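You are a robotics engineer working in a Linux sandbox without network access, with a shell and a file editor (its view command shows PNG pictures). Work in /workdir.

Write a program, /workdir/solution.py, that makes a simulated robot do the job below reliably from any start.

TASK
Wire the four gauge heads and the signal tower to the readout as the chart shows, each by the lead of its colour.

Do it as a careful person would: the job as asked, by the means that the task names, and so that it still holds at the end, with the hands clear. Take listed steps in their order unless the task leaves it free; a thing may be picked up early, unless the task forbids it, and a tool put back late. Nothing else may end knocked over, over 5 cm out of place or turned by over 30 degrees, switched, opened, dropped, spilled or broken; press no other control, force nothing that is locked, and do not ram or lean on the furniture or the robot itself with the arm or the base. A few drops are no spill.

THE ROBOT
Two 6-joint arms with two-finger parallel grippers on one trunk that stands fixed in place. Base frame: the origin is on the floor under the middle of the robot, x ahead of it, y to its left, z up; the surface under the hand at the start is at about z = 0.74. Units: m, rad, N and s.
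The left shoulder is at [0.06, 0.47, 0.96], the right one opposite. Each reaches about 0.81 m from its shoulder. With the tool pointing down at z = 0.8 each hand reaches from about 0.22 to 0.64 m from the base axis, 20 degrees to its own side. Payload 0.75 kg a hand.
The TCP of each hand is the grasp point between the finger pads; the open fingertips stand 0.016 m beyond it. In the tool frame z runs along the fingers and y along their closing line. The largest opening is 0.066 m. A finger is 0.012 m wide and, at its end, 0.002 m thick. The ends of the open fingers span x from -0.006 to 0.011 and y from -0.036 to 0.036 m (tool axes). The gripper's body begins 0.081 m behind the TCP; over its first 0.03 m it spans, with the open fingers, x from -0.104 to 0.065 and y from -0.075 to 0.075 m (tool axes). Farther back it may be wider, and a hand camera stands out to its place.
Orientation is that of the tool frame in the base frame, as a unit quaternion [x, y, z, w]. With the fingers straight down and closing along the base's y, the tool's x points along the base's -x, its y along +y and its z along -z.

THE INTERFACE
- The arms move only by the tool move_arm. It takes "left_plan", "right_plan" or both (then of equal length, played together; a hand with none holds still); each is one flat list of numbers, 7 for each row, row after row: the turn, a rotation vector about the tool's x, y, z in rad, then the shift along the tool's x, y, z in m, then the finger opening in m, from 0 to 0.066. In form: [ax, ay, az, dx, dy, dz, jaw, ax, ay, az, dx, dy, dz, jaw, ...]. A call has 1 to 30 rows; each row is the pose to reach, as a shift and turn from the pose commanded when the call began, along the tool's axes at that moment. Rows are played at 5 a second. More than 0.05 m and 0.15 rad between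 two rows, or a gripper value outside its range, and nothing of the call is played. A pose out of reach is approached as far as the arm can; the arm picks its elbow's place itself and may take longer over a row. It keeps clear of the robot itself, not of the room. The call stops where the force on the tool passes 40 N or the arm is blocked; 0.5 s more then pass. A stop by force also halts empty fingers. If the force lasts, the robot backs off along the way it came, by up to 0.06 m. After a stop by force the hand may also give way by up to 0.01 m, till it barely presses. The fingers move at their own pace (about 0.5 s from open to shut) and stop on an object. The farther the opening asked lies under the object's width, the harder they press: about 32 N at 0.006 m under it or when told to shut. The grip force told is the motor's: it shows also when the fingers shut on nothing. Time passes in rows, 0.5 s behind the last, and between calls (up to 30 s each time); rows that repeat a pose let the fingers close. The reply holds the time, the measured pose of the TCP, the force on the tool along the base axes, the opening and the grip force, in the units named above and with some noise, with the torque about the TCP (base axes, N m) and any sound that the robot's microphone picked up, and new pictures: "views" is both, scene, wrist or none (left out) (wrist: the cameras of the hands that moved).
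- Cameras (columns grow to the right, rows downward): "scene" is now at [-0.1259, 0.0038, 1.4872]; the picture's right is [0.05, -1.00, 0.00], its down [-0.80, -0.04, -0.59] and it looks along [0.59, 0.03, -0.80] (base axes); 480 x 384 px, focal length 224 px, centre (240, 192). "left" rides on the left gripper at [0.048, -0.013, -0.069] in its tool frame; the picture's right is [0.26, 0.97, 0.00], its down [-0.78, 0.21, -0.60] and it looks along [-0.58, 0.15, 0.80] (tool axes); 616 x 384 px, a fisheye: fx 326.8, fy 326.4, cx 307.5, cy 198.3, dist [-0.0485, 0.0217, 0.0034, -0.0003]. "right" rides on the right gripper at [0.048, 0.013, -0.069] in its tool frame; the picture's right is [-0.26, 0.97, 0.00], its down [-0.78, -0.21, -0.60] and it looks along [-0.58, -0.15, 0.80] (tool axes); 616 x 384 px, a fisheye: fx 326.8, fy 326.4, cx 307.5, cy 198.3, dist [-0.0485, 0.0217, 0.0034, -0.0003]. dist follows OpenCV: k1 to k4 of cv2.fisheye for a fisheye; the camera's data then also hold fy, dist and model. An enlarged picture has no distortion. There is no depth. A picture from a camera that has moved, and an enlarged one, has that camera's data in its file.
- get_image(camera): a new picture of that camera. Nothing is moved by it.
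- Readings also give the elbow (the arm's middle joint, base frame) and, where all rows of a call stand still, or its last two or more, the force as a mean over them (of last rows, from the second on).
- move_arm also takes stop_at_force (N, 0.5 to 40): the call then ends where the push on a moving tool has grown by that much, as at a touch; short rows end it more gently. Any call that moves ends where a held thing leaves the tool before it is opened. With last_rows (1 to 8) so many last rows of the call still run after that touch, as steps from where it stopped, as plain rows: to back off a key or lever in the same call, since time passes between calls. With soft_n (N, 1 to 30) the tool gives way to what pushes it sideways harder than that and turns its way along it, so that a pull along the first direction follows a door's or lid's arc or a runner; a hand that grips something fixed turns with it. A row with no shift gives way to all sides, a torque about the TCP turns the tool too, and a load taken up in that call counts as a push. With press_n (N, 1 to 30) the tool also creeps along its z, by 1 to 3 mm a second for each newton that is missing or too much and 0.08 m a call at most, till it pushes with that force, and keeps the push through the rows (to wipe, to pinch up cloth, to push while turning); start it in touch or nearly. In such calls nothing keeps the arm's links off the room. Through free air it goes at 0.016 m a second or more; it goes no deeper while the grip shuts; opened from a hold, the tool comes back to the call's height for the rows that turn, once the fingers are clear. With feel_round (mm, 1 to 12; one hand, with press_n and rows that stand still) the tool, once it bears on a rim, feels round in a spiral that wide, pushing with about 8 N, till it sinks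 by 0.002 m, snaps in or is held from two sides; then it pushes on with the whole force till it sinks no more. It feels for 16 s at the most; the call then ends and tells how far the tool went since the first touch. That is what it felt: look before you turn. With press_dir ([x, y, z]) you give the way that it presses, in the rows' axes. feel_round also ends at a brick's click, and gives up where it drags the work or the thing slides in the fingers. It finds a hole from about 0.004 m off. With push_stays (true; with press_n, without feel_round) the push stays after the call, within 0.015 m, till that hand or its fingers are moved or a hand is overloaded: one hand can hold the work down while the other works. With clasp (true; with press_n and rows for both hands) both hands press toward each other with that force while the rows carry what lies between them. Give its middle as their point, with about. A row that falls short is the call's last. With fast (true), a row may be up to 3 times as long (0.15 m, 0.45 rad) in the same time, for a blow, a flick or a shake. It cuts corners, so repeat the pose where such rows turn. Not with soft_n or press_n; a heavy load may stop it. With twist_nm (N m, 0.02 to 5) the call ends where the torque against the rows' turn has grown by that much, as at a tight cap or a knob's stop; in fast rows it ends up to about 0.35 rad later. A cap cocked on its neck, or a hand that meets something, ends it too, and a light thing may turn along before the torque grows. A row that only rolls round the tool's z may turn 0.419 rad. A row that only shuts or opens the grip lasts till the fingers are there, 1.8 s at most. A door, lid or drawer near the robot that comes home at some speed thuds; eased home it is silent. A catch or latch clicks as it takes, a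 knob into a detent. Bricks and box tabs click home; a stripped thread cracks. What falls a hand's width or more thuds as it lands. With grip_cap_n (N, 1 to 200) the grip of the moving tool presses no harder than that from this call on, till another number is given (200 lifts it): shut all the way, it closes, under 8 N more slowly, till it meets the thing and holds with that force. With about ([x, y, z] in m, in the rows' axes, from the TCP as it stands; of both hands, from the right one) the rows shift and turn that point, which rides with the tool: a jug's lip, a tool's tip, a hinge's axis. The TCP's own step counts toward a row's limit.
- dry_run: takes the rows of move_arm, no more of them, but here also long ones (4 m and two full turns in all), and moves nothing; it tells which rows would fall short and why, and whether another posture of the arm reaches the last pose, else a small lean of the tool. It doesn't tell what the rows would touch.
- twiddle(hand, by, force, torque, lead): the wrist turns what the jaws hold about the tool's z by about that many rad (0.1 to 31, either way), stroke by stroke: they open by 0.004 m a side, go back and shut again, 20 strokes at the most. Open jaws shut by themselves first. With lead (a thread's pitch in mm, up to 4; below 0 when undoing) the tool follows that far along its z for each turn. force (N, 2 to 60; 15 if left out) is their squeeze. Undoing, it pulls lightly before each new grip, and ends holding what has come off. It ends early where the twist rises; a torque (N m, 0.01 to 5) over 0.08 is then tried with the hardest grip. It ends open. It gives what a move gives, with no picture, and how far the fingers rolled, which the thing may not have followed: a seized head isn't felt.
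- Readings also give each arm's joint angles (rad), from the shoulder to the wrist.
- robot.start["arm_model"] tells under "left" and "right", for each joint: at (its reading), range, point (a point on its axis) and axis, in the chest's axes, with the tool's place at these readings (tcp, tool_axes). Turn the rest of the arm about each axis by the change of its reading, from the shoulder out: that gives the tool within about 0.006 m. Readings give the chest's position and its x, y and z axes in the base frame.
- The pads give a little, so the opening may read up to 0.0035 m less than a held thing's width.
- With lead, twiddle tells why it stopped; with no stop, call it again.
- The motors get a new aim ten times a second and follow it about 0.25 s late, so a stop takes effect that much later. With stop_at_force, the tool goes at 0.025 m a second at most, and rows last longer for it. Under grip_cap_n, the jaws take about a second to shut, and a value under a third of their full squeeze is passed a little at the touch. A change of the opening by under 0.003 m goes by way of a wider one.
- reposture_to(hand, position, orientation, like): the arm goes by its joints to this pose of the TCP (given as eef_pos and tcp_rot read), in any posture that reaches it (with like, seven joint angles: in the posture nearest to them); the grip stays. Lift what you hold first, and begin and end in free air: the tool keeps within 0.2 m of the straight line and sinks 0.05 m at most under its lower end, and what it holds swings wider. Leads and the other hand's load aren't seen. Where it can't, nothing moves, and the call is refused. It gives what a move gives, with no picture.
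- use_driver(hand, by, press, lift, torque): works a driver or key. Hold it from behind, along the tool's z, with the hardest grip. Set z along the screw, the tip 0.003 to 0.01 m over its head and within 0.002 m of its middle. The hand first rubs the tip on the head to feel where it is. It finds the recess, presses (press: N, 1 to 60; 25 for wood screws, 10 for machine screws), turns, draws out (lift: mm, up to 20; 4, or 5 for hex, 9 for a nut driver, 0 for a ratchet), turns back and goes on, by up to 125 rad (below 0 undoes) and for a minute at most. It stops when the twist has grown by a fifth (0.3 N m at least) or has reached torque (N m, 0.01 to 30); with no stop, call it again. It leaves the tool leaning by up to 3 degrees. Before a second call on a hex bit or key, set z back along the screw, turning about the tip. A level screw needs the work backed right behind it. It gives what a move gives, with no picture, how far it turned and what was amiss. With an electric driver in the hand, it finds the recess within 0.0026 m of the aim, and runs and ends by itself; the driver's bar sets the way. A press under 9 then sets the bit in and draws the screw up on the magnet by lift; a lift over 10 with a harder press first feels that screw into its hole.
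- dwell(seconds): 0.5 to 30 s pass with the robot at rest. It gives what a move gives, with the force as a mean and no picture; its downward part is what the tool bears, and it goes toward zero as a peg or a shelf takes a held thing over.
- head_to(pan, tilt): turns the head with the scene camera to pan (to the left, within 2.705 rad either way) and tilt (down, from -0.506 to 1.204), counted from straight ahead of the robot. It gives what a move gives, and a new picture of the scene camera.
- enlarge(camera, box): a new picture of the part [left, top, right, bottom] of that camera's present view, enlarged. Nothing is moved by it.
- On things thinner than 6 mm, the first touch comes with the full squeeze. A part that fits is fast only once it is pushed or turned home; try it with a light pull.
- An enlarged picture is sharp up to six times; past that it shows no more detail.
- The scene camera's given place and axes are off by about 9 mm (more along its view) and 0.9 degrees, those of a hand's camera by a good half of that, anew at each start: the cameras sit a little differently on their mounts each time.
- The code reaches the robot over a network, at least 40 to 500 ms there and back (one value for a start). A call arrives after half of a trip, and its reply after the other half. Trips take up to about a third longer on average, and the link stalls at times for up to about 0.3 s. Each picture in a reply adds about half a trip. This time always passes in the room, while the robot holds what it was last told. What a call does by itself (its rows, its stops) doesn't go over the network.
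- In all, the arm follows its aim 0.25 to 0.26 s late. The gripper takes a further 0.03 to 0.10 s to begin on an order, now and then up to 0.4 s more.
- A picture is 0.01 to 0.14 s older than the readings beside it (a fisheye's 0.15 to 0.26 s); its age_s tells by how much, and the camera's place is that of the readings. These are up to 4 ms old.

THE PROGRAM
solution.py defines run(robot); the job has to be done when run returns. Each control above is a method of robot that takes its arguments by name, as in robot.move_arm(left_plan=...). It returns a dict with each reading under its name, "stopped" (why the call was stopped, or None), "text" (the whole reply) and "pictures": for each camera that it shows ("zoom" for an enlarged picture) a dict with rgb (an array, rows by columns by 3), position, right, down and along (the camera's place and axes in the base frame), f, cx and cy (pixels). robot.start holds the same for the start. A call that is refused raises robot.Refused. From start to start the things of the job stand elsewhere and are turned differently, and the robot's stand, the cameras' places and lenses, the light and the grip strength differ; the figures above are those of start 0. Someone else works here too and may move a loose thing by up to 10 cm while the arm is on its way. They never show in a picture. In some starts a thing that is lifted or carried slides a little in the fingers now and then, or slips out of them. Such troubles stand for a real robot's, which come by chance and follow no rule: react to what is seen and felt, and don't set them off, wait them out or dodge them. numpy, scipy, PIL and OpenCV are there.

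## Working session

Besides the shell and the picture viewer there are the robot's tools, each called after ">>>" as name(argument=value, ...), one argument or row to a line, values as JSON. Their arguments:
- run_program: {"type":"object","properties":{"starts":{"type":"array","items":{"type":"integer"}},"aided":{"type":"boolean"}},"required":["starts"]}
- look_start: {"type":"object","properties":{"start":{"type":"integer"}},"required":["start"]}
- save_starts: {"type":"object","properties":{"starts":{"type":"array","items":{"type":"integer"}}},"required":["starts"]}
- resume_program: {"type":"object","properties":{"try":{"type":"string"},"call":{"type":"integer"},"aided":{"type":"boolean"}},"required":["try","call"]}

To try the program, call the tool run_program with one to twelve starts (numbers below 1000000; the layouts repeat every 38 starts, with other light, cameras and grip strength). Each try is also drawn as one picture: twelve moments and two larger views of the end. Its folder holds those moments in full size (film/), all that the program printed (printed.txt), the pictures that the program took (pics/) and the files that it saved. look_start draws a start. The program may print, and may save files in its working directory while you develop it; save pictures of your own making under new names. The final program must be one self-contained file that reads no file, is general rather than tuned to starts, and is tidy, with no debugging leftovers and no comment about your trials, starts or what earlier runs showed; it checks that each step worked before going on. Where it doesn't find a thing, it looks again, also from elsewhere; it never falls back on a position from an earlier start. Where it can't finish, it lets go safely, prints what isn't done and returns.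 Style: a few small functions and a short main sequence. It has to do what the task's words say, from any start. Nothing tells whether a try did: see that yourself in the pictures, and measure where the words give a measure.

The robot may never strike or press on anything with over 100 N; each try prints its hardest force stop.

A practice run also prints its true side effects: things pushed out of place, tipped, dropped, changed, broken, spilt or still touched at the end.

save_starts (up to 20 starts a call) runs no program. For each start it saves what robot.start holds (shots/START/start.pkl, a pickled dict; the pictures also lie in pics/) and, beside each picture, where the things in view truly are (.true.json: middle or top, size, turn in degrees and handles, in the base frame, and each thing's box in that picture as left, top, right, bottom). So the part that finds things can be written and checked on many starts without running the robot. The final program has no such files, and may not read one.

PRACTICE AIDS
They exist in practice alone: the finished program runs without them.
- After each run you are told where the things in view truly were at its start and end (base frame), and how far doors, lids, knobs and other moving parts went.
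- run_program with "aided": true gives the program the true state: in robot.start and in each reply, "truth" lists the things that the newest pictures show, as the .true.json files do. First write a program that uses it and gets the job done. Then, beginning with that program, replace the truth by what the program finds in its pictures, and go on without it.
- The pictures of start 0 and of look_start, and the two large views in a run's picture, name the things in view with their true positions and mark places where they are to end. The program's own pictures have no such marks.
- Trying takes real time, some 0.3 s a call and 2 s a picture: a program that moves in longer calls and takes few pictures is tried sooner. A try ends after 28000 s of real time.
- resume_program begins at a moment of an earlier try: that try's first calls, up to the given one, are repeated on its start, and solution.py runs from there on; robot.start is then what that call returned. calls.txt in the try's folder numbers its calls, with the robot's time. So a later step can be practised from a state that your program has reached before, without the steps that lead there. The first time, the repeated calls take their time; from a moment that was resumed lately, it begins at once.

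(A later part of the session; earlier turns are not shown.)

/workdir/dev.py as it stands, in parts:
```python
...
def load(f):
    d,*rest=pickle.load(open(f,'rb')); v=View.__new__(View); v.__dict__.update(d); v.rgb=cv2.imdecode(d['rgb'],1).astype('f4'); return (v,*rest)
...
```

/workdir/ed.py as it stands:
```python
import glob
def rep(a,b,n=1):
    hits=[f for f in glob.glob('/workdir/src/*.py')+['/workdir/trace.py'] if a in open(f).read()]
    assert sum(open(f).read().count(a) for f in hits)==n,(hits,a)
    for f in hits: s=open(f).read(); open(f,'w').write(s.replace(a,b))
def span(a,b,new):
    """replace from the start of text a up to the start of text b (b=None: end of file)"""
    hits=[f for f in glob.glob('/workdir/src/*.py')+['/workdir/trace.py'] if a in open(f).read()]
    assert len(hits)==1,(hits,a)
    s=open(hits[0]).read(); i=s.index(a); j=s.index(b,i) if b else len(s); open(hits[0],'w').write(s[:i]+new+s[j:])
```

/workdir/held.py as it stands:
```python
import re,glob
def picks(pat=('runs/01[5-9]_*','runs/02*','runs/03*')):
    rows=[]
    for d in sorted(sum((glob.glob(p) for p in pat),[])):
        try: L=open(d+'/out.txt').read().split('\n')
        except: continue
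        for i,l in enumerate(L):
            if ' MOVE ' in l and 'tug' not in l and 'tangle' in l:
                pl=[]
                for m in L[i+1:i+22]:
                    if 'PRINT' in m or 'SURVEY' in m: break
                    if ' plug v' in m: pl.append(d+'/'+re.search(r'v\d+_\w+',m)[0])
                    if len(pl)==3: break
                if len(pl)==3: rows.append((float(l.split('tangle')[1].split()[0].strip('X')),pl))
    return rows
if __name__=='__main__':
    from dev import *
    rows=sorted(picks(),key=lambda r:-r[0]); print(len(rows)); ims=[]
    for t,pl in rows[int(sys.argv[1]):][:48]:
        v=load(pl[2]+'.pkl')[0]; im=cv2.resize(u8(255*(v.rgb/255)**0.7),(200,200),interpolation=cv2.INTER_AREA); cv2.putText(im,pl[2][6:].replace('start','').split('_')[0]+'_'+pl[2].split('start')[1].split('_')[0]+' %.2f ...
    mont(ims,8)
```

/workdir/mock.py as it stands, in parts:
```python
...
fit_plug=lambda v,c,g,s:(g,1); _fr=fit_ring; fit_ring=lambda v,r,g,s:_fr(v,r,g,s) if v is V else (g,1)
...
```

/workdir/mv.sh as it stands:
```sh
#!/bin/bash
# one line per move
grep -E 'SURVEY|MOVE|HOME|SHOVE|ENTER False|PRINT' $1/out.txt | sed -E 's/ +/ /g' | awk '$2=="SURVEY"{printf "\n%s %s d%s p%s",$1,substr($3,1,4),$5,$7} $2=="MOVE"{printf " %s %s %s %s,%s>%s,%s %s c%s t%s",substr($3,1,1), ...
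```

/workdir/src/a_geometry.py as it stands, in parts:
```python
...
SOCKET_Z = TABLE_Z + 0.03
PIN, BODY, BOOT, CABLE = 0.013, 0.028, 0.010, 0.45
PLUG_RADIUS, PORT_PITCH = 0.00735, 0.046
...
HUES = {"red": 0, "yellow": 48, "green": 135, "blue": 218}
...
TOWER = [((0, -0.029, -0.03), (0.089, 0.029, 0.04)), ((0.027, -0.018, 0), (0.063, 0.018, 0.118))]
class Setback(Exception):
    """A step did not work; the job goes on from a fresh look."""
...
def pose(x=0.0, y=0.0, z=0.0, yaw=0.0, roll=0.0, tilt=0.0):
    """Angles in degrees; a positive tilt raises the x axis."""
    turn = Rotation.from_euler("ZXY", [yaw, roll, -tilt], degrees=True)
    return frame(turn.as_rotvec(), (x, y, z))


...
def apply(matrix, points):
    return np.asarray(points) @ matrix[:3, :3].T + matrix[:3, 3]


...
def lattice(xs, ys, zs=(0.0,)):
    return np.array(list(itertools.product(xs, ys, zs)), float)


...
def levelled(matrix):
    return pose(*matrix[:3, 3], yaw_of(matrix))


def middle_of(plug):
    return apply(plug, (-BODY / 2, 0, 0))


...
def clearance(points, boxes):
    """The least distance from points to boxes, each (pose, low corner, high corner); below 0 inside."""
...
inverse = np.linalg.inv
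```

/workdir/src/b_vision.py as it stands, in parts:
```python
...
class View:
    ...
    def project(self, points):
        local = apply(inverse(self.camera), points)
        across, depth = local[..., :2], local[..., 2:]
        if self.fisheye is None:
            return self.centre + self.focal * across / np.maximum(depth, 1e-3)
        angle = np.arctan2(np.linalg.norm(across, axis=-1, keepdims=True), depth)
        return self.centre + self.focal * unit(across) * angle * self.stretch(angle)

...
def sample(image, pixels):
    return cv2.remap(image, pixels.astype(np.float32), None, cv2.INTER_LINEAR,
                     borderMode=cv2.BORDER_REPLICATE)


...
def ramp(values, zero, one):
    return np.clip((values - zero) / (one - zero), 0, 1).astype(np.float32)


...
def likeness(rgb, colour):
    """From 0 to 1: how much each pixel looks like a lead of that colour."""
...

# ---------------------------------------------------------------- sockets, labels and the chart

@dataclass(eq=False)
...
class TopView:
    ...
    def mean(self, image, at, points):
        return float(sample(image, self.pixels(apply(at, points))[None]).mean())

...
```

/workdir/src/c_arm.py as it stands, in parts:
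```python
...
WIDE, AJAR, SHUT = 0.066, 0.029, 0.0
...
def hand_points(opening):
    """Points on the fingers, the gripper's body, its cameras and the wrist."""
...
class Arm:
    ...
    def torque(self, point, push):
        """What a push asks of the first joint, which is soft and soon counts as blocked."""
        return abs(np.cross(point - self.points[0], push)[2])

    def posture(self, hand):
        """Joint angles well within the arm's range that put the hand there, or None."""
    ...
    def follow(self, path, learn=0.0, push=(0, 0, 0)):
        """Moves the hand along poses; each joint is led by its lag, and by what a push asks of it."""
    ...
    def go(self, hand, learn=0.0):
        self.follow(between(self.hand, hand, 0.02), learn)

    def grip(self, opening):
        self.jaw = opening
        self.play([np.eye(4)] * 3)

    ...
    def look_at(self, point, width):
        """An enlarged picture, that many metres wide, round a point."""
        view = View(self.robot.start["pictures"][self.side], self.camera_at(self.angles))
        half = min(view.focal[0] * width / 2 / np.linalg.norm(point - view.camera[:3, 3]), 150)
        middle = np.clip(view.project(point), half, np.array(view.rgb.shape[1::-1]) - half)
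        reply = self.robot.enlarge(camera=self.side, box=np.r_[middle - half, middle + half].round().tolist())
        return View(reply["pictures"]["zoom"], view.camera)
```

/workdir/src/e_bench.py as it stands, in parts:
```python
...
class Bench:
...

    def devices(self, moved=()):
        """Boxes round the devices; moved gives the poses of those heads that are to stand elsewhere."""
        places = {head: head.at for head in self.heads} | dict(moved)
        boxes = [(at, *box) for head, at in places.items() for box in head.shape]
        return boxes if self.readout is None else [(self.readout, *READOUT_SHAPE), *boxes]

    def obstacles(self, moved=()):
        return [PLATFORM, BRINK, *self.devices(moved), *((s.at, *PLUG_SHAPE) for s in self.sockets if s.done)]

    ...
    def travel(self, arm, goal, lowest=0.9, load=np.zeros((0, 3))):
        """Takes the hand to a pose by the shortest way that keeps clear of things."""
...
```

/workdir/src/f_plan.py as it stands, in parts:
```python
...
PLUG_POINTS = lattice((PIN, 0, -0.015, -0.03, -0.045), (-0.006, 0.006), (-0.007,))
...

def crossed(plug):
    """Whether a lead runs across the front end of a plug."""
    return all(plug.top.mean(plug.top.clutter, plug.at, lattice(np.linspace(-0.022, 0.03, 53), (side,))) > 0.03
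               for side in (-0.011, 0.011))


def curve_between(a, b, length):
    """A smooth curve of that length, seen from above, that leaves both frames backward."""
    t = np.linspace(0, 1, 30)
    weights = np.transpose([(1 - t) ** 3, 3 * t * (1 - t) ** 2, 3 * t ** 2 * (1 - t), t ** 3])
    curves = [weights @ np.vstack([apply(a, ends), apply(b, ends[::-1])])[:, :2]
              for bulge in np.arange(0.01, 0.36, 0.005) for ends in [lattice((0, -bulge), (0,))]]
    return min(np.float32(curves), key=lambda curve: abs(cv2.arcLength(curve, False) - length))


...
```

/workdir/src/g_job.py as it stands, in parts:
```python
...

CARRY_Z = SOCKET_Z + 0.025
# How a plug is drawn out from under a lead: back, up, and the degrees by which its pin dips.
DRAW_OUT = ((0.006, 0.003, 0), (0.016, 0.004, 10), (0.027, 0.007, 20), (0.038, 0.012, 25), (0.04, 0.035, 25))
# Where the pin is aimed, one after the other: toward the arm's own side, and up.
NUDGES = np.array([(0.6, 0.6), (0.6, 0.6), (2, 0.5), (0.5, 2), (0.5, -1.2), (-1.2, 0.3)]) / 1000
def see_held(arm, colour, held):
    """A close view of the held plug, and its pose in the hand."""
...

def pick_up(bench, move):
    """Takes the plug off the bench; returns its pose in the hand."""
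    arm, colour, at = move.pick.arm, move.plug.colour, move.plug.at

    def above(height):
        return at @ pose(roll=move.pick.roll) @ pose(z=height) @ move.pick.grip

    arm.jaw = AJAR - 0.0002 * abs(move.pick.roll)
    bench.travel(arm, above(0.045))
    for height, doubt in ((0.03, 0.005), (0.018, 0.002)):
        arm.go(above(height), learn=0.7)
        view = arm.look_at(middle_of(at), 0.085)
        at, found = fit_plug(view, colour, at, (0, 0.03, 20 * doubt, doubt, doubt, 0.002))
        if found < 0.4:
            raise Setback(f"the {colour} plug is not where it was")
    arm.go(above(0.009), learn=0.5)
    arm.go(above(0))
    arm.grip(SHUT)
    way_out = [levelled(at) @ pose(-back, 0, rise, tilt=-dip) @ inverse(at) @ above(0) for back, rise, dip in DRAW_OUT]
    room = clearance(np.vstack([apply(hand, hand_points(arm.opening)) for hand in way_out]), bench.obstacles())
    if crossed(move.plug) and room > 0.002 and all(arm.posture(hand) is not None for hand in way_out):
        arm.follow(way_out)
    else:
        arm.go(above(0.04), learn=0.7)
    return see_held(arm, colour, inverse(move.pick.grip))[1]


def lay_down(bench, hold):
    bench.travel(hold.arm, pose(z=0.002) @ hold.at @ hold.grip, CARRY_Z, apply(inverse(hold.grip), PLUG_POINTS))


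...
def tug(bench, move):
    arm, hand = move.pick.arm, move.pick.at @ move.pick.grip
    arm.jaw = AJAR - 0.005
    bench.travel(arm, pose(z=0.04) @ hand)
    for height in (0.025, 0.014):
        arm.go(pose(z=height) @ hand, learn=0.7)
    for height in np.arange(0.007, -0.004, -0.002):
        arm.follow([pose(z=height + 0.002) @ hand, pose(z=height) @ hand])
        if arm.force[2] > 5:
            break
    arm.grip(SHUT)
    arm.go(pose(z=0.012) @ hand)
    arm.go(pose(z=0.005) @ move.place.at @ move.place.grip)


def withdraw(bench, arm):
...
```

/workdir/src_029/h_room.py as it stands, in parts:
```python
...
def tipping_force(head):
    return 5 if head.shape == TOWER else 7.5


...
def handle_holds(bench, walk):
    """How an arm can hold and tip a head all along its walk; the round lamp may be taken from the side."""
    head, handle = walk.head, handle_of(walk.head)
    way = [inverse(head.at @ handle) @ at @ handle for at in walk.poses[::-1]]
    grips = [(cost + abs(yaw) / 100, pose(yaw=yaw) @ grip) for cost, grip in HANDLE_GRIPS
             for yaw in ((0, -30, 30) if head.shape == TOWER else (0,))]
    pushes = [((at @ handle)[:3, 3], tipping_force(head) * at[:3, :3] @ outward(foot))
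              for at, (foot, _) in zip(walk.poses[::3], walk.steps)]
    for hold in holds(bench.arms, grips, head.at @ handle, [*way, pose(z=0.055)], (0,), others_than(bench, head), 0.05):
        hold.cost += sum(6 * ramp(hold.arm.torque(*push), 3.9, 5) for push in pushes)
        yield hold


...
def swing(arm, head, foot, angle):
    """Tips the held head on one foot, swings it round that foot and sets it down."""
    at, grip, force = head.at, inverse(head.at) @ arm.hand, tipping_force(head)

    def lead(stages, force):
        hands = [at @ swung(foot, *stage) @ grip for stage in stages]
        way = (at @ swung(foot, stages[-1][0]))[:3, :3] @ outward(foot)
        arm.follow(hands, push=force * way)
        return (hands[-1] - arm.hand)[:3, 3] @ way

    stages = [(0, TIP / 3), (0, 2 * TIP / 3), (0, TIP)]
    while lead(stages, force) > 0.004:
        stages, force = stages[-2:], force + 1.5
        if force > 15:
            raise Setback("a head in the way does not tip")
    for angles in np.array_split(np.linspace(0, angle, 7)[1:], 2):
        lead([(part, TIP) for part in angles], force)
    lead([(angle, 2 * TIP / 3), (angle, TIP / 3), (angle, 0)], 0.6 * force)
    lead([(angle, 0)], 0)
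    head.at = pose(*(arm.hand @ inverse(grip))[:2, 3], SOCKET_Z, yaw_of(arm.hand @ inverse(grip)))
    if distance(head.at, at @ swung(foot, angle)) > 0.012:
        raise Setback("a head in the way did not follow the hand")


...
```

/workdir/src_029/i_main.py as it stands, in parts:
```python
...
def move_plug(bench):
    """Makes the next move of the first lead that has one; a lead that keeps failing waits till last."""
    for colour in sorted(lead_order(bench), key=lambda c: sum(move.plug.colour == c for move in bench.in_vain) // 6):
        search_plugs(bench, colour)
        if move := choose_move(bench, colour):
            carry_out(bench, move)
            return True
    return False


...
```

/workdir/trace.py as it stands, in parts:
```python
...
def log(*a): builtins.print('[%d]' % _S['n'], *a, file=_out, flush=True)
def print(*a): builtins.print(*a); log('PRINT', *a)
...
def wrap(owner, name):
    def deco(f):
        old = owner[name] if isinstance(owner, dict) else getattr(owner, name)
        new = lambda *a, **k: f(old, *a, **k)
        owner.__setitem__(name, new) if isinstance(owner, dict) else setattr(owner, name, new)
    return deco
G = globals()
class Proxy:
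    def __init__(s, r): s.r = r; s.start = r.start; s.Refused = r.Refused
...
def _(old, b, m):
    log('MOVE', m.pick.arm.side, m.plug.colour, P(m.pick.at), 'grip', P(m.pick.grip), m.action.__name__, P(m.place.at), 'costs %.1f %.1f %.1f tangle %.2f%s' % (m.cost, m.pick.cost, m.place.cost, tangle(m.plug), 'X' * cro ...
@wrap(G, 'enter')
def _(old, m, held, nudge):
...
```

```bash
cd /workdir && cat > tmp/e.py <<'E'
from ed import *
span('''def crossed(plug):''','''def curve_between''','')
rep('''# ---------------------------------------------------------------- sockets, labels and the chart
''','''def caught_on(view, colour, at):
    """Where along a held plug another lead lies on it, or None."""
    sections = ((-BODY - BOOT, -BODY - 0.002, 0.004), (-BODY, 0, PLUG_RADIUS), (0, PIN - 0.001, 0.004))
    points = np.vstack([lattice(np.arange(rear, front, 0.0005), radius * np.linspace(-0.5, 0.5, 5), (0.85 * radius,))
                        for rear, front, radius in sections])
    rgb, x = sample(view.rgb, view.project(apply(at, points))[None]), points[:, 0]
    foreign = np.max([likeness(rgb, other)[0] for other in HUES if other != colour], 0)
    if colour != "black" and (inverse(at) @ view.camera)[0, 3] < -BODY:
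        dark = rgb[0].max(1) < 1.6 * np.percentile(rgb[0, x < -BODY].max(1), 35) + 6
        foreign += 0.6 * (dark & (x > -BODY) & (likeness(rgb, colour)[0] < 0.2))
    return np.average(x, weights=foreign) if foreign.mean() > 0.03 else None


# ---------------------------------------------------------------- sockets, labels and the chart
''')
span('''# How a plug is drawn out''','''# Where the pin is aimed''','''# How a plug is slid out from under a lead on its front or its rear: forward, up, and its tilt.
OUT_BACKWARD = ((0, 0.02, 0), (-0.004, 0.004, 0), (-0.015, 0.004, -10), (-0.027, 0.004, -20), (-0.04, 0.006, -25))
OUT_FORWARD = ((0, 0.02, 0), (0.004, 0.004, 0), (0.015, 0.006, 5), (0.03, 0.008, 10), (0.045, 0.01, 10))
''')
span('''def pick_up(bench, move):''','''def lay_down''','''def grasp(bench, move):
    """Closes the fingers on a plug on the bench; returns where it lies."""
    arm, colour, at = move.pick.arm, move.plug.colour, move.plug.at

    def above(height):
        return at @ pose(roll=move.pick.roll) @ pose(z=height) @ move.pick.grip

    arm.jaw = AJAR - 0.0002 * abs(move.pick.roll)
    bench.travel(arm, above(0.045))
    for height, doubt in ((0.03, 0.005), (0.018, 0.002)):
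        arm.go(above(height), learn=0.7)
        view = arm.look_at(middle_of(at), 0.085)
        at, found = fit_plug(view, colour, at, (0, 0.03, 20 * doubt, doubt, doubt, 0.002))
        if found < 0.4 or arm.posture(above(0)) is None:
            raise Setback(f"the {colour} plug does not lie as it seemed to")
    arm.go(above(0.009), learn=0.5)
    arm.go(above(0))
    arm.grip(SHUT)
    return at


def slide_out(bench, arm, at, hand, steps):
    """Slides a plug, which lay at that pose and was taken by that hand, along the bench; False without room."""
    path = [levelled(at) @ pose(x, 0, z, tilt=tilt) @ inverse(at) @ hand for x, z, tilt in steps]
    path.append(pose(z=0.03) @ path[-1])
    points = np.vstack([hand_points(arm.opening), apply(inverse(hand) @ at, PLUG_POINTS)])
    free = all(clearance(apply(step, points), bench.obstacles()) > 0.001 and arm.posture(step) is not None
               for step in path[2:])
    if free:
        arm.follow(path)
    return free


def pick_up(bench, move):
    """Lifts the plug, and no other lead with it unless all else has failed; returns its pose in the hand."""
    arm, colour, at = move.pick.arm, move.plug.colour, grasp(bench, move)
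    hand, held = arm.hand, inverse(move.pick.grip)
    arm.go(at @ pose(roll=move.pick.roll) @ pose(z=0.04) @ move.pick.grip, learn=0.7)
    for first in (True, False):
        view, held = see_held(arm, colour, held)
        caught = caught_on(view, colour, arm.hand @ held)
        if caught is None:
            return held
        if not (first and slide_out(bench, arm, at, hand, OUT_BACKWARD if caught > -0.018 else OUT_FORWARD)):
            break
    if bench.failures(colour) < PATIENCE:
        raise Setback(f"another lead is caught on the {colour} plug")
    return held


''')
rep('''CARRY_Z = SOCKET_Z + 0.025
''','''CARRY_Z = SOCKET_Z + 0.025
PATIENCE = 6                       # moves in vain after which a lead waits for the others
''')
rep('''    def devices(self, moved=()):''','''    def failures(self, colour):
        return sum(move.plug.colour == colour for move in self.in_vain)

    def devices(self, moved=()):''')
rep('''key=lambda c: sum(move.plug.colour == c for move in bench.in_vain) // 6):''','''key=lambda colour: bench.failures(colour) // PATIENCE):''')
rep('''    for height in np.arange(0.007, -0.004, -0.002):''','''    for height in np.arange(0.0065, -0.004, -0.0015):''')
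rep('''    arm.go(pose(z=0.012) @ hand)
''','''    arm.go(pose(z=0.012) @ hand)
    if arm.opening < 0.001:
        raise Setback(f"the fingers missed the {move.plug.colour} cable")
''')
rep('''        arm.follow(hands, push=force * way)''','''        arm.follow(hands, push=force * (way + (0, 0, 0.6)))''')
rep('''    return 5 if head.shape == TOWER else 7.5''','''    return 4.2 if head.shape == TOWER else 6''')
rep('''stages[-2:], force + 1.5
        if force > 15:''','''stages[-2:], force + 1.2
        if force > 12:''')
rep('''ramp(hold.arm.torque(*push), 3.9, 5)''','''ramp(hold.arm.torque(*push), 3.2, 4.2)''')
rep('''@wrap(G, 'enter')''','''@wrap(G, 'caught_on')
def _(old, *a):
    r = old(*a)
    if r is not None: log('  CAUGHT', '%.0f' % (r * 1e3))
    return None if NOCATCH else r
@wrap(G, 'enter')''')
rep("G = globals()\n","G = globals(); NOCATCH = True\n")
E
PYTHONPATH=. python3 tmp/e.py; sed -i "s/tangle %.2f%s' % (m.cost, m.pick.cost, m.place.cost, tangle(m.plug), 'X' \* crossed(m.plug)))/tangle %.2f' % (m.cost, m.pick.cost, m.place.cost, tangle(m.plug)))/" trace.py; grep -c crossed trace.py; sed -i 's/ENTER False|PRINT/ENTER False|CAUGHT|PRINT/; s/\$2=="ENTER"{printf " miss"}/$2=="ENTER"{printf " miss"} $2=="CAUGHT"{printf " caught%s",$3}/' mv.sh; cat > t37.py <<'E'
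from dev import *
from held import picks
R=pickle.load(open('tmp/R.pkl','rb')); o=[]
for r in R:
    v,colour,guess,spread,at,hand=load(r[2]+'.pkl'); c=caught_on(v,colour,at)
    if (c is not None)!=(r[0]>0.03): o.append((r[2][5:],c))
print(o)
E
python3 t37.py; ./build.sh; cat mock.py
```

```text
0
[('029_start32/v029_green', np.float64(0.009019607843137255)), ('029_start34/v087_red', np.float64(0.005866570599423294)), ('029_start46/v032_green', np.float64(-0.016118110236220465))]
1884 solution.py
# smoke test: runs solution.py against a perfect kinematic robot with canned vision
import sys,os,pickle,numpy as np,cv2
d=os.path.abspath(sys.argv[1]); os.makedirs('/workdir/tmp/mock',exist_ok=True); os.chdir('/workdir/tmp/mock'); os.system('rm -f v*')
src=open('/workdir/solution.py').read(); main,_,tr=src.partition('# ================================================================ DEV'); exec(main)
dd,st=pickle.load(open([d+'/'+f for f in sorted(os.listdir(d)) if f.endswith('station.pkl')][0],'rb')); V=View.__new__(View); V.__dict__.update(dd); V.rgb=cv2.imdecode(dd['rgb'],1).astype('f4')
class R:
    Refused=KeyError; start=pickle.load(open(d+'/start.pkl','rb')); n=0; rows=0
    def __init__(s): s.k={h:Arm(s,h) for h in ('left','right')}; s.o=dict(s.start)
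    def head_to(s,**k): return s.o
    def dwell(s,**k): return s.o
    def get_image(s,**k): return s.o
    def enlarge(s,camera,box): return {'text':'','pictures':{'zoom':s.start['pictures'][camera]}}
    def move_arm(s,**k):
        h=[n for n in k if n.endswith('plan')][0][:-5]; a=s.k[h]; rows=np.array(k[h+'_plan']).reshape(-1,7); prev=np.eye(4); assert len(rows)<=30; R.n+=1; R.rows+=len(rows)
        for r in rows:
            D=frame(r[:3],r[3:6]); assert distance(D,prev)<=.05 and np.linalg.norm(turn_of(inverse(prev)@D))<=.15; prev=D; a.angles=a.unchain(a.aim@D,a.angles)
        a.aim=a.aim@D; s.o={**s.o,h+'_eef_pos':a.aim[:3,3],h+'_tcp_rot':Rotation.from_matrix(a.aim[:3,:3]).as_quat(),h+'_joint angles':np.insert(a.angles,2,0),h+'_opening':max(r[6],.0134),'text':'heard: snap'}; return s.o
Bench.photograph=lambda *a: V
def calibrate(b):
    b.camera_error=np.r_[turn_of(inverse(given_pose(b.overview))@V.camera),(inverse(given_pose(b.overview))@V.camera)[:3,3]]
    for a in b.arms: a.lags*=0
fit_plug=lambda v,c,g,s:(g,1); _fr=fit_ring; fit_ring=lambda v,r,g,s:_fr(v,r,g,s) if v is V else (g,1)
_sv=Bench.survey
def sv(b):
    done=[s.done for s in b.sockets]; _sv(b)
    for s,x in zip(b.sockets,done): s.done=x
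    b.plugs=[p for c in COLOURS for p in b.loose(c)[:len(b.empty(c))]]
    if R.n>int(sys.argv[2]): b.plugs=[]
Bench.survey=sv
exec('#'+tr); run(R()); print(R.n,R.rows)
```

```bash
cd /workdir && ls && cat build.sh && cat trace.py && wc -l src/*.py && ls runs | tail -20
```

```text
__pycache__
an1.py
an10.py
an11.py
an12.py
an13.py
an14.py
an15.py
an16.py
an17.py
an2.py
an3.py
an4.py
an5.py
an6.py
an7.py
an8.py
an9.py
body1.py
body2.py
build.sh
cl.py
crop.py
dev.py
drift.py
e1.py
e2.py
e3.py
e4.py
e5.py
ed.py
ev.py
exp_arm.py
exp_arm2.py
exp_base.py
exp_kin.py
exp_lag.py
exp_press.py
exp_survey.py
fin.py
held.py
last.py
mkexp.py
mock.py
mont.py
ms.py
mv.sh
pics
q.py
runs
seg.sh
sh.sh
shots
shots.py
sm.sh
socks.py
solution.py
src
src_015
src_024
src_027
src_029
st.py
start0
sv.py
t0.py
t1.py
t10.py
t11.py
t12.py
t13.py
t14.py
t15.py
t2.py
t20.py
t21.py
t22.py
t23.py
t24.py
t25.py
t26.py
t27.py
t28.py
t29.py
t3.py
t30.py
t31.py
t32.py
t33.py
t34.py
t35.py
t36.py
t37.py
t4.py
t5.py
t6.py
t7.py
t8.py
t9.py
tmp
trace.py
whole.py
#!/bin/bash
cd /workdir; if [ "$1" = final ]; then cat src/*.py > solution.py; else cat src/*.py trace.py > solution.py; fi; python3 -m py_compile solution.py; wc -l solution.py


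# ================================================================ DEV TRACE (not in the final file)
import pickle, time, traceback, builtins
np.set_printoptions(precision=1, suppress=True, linewidth=200)
_out = open('out.txt', 'w'); _S = {'n': 0, 'img': 0, 't': time.time(), 'last': {}}
def log(*a): builtins.print('[%d]' % _S['n'], *a, file=_out, flush=True)
def print(*a): builtins.print(*a); log('PRINT', *a)
def P(m):
    y, r, t = Rotation.from_matrix(m[:3, :3]).as_euler('ZXY', degrees=True)
    return '(%.1f %.1f %.1f y%.1f r%.1f t%.1f)' % (*m[:3, 3] * 1e3, y, r, -t)
def SH(s): return 'tower' if s.shape == TOWER else 'low' if s.shape == LOW_HEAD else 'tall'
def save(name, rgb):
    _S['img'] += 1; f = 'v%03d_%s.jpg' % (_S['img'], name)
    cv2.imwrite(f, np.clip(rgb, 0, 255).astype('u1')[..., ::-1], [cv2.IMWRITE_JPEG_QUALITY, 92]); return f
def dump(f, view, *rest):
    d = dict(view.__dict__); d['rgb'] = cv2.imencode('.jpg', np.clip(view.rgb, 0, 255).astype('u1'), [cv2.IMWRITE_JPEG_QUALITY, 97, cv2.IMWRITE_JPEG_SAMPLING_FACTOR, cv2.IMWRITE_JPEG_SAMPLING_FACTOR_444])[1]
    pickle.dump((d, *rest), open(f[:-4] + '.pkl', 'wb'))
def overlay(view, at, pts):
    im = np.clip(view.rgb, 0, 255).astype('u1').copy()
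    for p in np.clip(view.project(apply(at, pts)), -1e4, 1e4): cv2.circle(im, tuple(int(x * 8) for x in p), 9, (255, 0, 255), -1, cv2.LINE_AA, 3)
    return im
def wrap(owner, name):
    def deco(f):
        old = owner[name] if isinstance(owner, dict) else getattr(owner, name)
        new = lambda *a, **k: f(old, *a, **k)
        owner.__setitem__(name, new) if isinstance(owner, dict) else setattr(owner, name, new)
    return deco
G = globals(); NOCATCH = True
class Proxy:
    def __init__(s, r): s.r = r; s.start = r.start; s.Refused = r.Refused
    def __getattr__(s, n):
        def call(**k):
            try: o = getattr(s.r, n)(**k)
            except s.r.Refused as e: log('REFUSED', n, e); raise
            _S['n'] += 1; _S['last'].update(o)
            extra = [l for l in o.get('text', '').split('\n') if l and not l.startswith(('left_', 'right_', 'left joints', 'right joints', 'chest', 'head pan', 'time', 'stops so far'))]
            if extra and n not in ('enlarge', 'get_image', 'reposture_to', 'head_to') or 'heard' in o.get('text', ''): log('TEXT', n, extra)
            return o
        return call
@wrap(G, 'fit_plug')
def _(old, view, colour, guess, spread):
    at, f = old(view, colour, guess, spread)
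    if view.rgb.shape[1] < 700 and view.fisheye is None:
        n = save(colour, overlay(view, at, circles((0, PLUG_RADIUS), (-BODY, PLUG_RADIUS), (PIN, .004), (-BODY - BOOT, .0032))[::3])); dump(n, view, colour, guess, spread, at, _S['arm'].hand)
        log('  plug', n, P(at), 'd', P(inverse(guess) @ at), 'f %.2f' % f, 'hand in plug', P(inverse(at) @ _S['arm'].hand))
    return at, f
@wrap(G, 'fit_ring')
def _(old, view, ring, guess, spread):
    at, f = old(view, ring, guess, spread)
    if view.rgb.shape[1] < 700 and view.fisheye is None and spread[5]:
        n = save('ring', overlay(view, at, circles(*[(0, r) for r, _ in ring])[::3])); dump(n, view, len(ring), guess, spread, at, _S['arm'].hand)
        log('  ring%d' % len(ring), n, P(at), 'd', P(inverse(guess) @ at), 'f %.2f' % f)
    return at, f
@wrap(Arm, 'follow')
def _(old, arm, path, learn=0.0, push=(0, 0, 0)):
    _S['arm'] = arm; old(arm, path, learn, push)
    log('    go', arm.side[0], len(path), P(path[-1]), 'err', (arm.hand - path[-1])[:3, 3] * 1e3, 'F', _S['last'][arm.side + '_force'], arm.opening, 'push %.0f' % np.linalg.norm(push[:2]) if any(push) else '')
@wrap(Bench, 'photograph')
def _(old, b, *a):
    v = old(b, *a); _S['view'] = v; _S['bench'] = b; return v
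def state(b): return {'sockets': [(s.at.copy(), len(s.ring), (s.label, s.word), s.shape, s.colour, s.done) for s in b.sockets], 'errors': [a.errors for a in b.arms], 'mounts': [a.mount for a in b.arms], 'cam': b.camera_error}
@wrap(G, 'read_station')
def _(old, b):
    try: old(b)
    finally: dump(save('station', _S['view'].rgb), _S['view'], state(b))
    log('SOCKETS', [(s.colour, SH(s), P(s.at)) for s in sorted(b.sockets, key=lambda s: -s.at[1, 3])])
    log('CAL cam', np.degrees(b.camera_error[:3]), b.camera_error[3:] * 1e3, *[(np.degrees(a.errors[:6]), a.errors[6:9] * 1e3, np.degrees(a.errors[9:]), a.mount[:3, 3] * 1e3) for a in b.arms])
@wrap(G, 'adjust')
def _(old, b, sightings):
    old(b, sightings)
    log('  adjust', ' '.join('%d:%.2f' % (len(m), np.degrees(max(np.linalg.norm(unit(apply(inverse(a.camera_at(q)), s.at[:3, 3])) - r) for r, s in m))) for a, q, m in sightings))
@wrap(Bench, 'survey')
def _(old, b):
    old(b); v = _S['view']; im = np.clip(v.rgb, 0, 255).astype('u1').copy()
    for p in b.plugs: cv2.arrowedLine(im, *[tuple(map(int, x)) for x in v.project(apply(p.at, [(-BODY, 0, 0), (PIN, 0, 0)]))], (255, 0, 255), 1, cv2.LINE_AA)
    for s in b.sockets: cv2.line(im, *[tuple(map(int, x)) for x in v.project(apply(s.at, [(-.04, 0, 0), (0, 0, 0)]))], (0, 255, 255) if s.done else (255, 128, 0), 1, cv2.LINE_AA)
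    n = save('survey', im); dump(n, v, state(b)); log('SURVEY', n, 'done', sum(s.done for s in b.sockets), 'plugs', len(b.plugs), 't %.0f' % (time.time() - _S['t']))
@wrap(G, 'find_sockets')
def _(old, view):
    r = old(view)
    if view.rgb.shape[1] < 700: n = save('search', view.rgb); dump(n, view); log('  search', n, [(len(s.ring), SH(s), P(s.at)) for s in r])
    return r
@wrap(G, 'assign_colours')
def _(old, b, chart):
    log('CHART', list(chart)); old(b, chart)
@wrap(G, 'carry_out')
def _(old, b, m):
    log('MOVE', m.pick.arm.side, m.plug.colour, P(m.pick.at), 'grip', P(m.pick.grip), m.action.__name__, P(m.place.at), 'costs %.1f %.1f %.1f tangle %.2f' % (m.cost, m.pick.cost, m.place.cost, tangle(m.plug))); return old(b, m)
@wrap(G, 'caught_on')
def _(old, *a):
    r = old(*a)
    if r is not None: log('  CAUGHT', '%.0f' % (r * 1e3))
    return None if NOCATCH else r
@wrap(G, 'enter')
def _(old, m, held, nudge):
    r = old(m, held, nudge); log('  ENTER', r, P(inverse(m.socket.at) @ m.place.arm.hand @ held)); return r
@wrap(G, 'push_home')
def _(old, m, held):
    arm, socket = m.place.arm, m.socket; n = _S['n']
    try: return old(m, held)
    finally: log('  HOME', socket.colour, len(socket.ring), arm.side, P(inverse(socket.at) @ arm.hand @ held), arm.clicked, _S['n'] - n, _S['last'][arm.side + '_force'])
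@wrap(G, 'walk_head')
def _(old, b, w, hold):
    log('SHOVE', w.head.colour, P(w.head.at), '->', P(w.to), len(w.steps), 'steps', P(hold.grip), 'trouble', *['%s %.1f+%.1f>%.1f' % (h.colour, misplacement(b, h, h.at), cramp(b, h, {}), cramp(b, h, {w.head: w.to})) for h in b.heads], '%.1f' % w.cost); old(b, w, hold)
@wrap(G, 'swing')
def _(old, arm, head, foot, angle):
    want = head.at @ swung(foot, angle)
    try: old(arm, head, foot, angle)
    finally: log('  SWING', foot[:2] * 1e3, '%.0f' % np.degrees(angle), P(head.at), 'off', P(inverse(want) @ head.at))
@wrap(G, 'search_heads')
def _(old, b):
    old(b)
    if any(h.origin is not None and straying(h, h.at) > 0.25 for h in b.heads): log('HEADS', *['%s %s %.2f;' % (h.colour, P(h.at), straying(h, h.at)) for h in b.heads if straying(h, h.at) > 0.25])
@wrap(G, 'run')
def _(old, robot):
    pickle.dump(robot.start, open('start.pkl', 'wb'))
    try: old(Proxy(robot))
    except Exception as e: print('CRASH', repr(e)); log(traceback.format_exc())
    log('END t %.0f' % (time.time() - _S['t']), _S['last'].get('time_s'))
  116 src/a_geometry.py
  446 src/b_vision.py
  173 src/c_arm.py
   88 src/d_calibration.py
  243 src/e_bench.py
  233 src/f_plan.py
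  225 src/g_job.py
  193 src/h_room.py
   47 src/i_main.py
 1764 total
027_start27
027_start8
028_start11
028_start18
028_start19
028_start21
028_start26
028_start8
029_start28
029_start29
029_start30
029_start31
029_start32
029_start33
029_start34
029_start35
029_start36
029_start37
029_start46
029_start64
```

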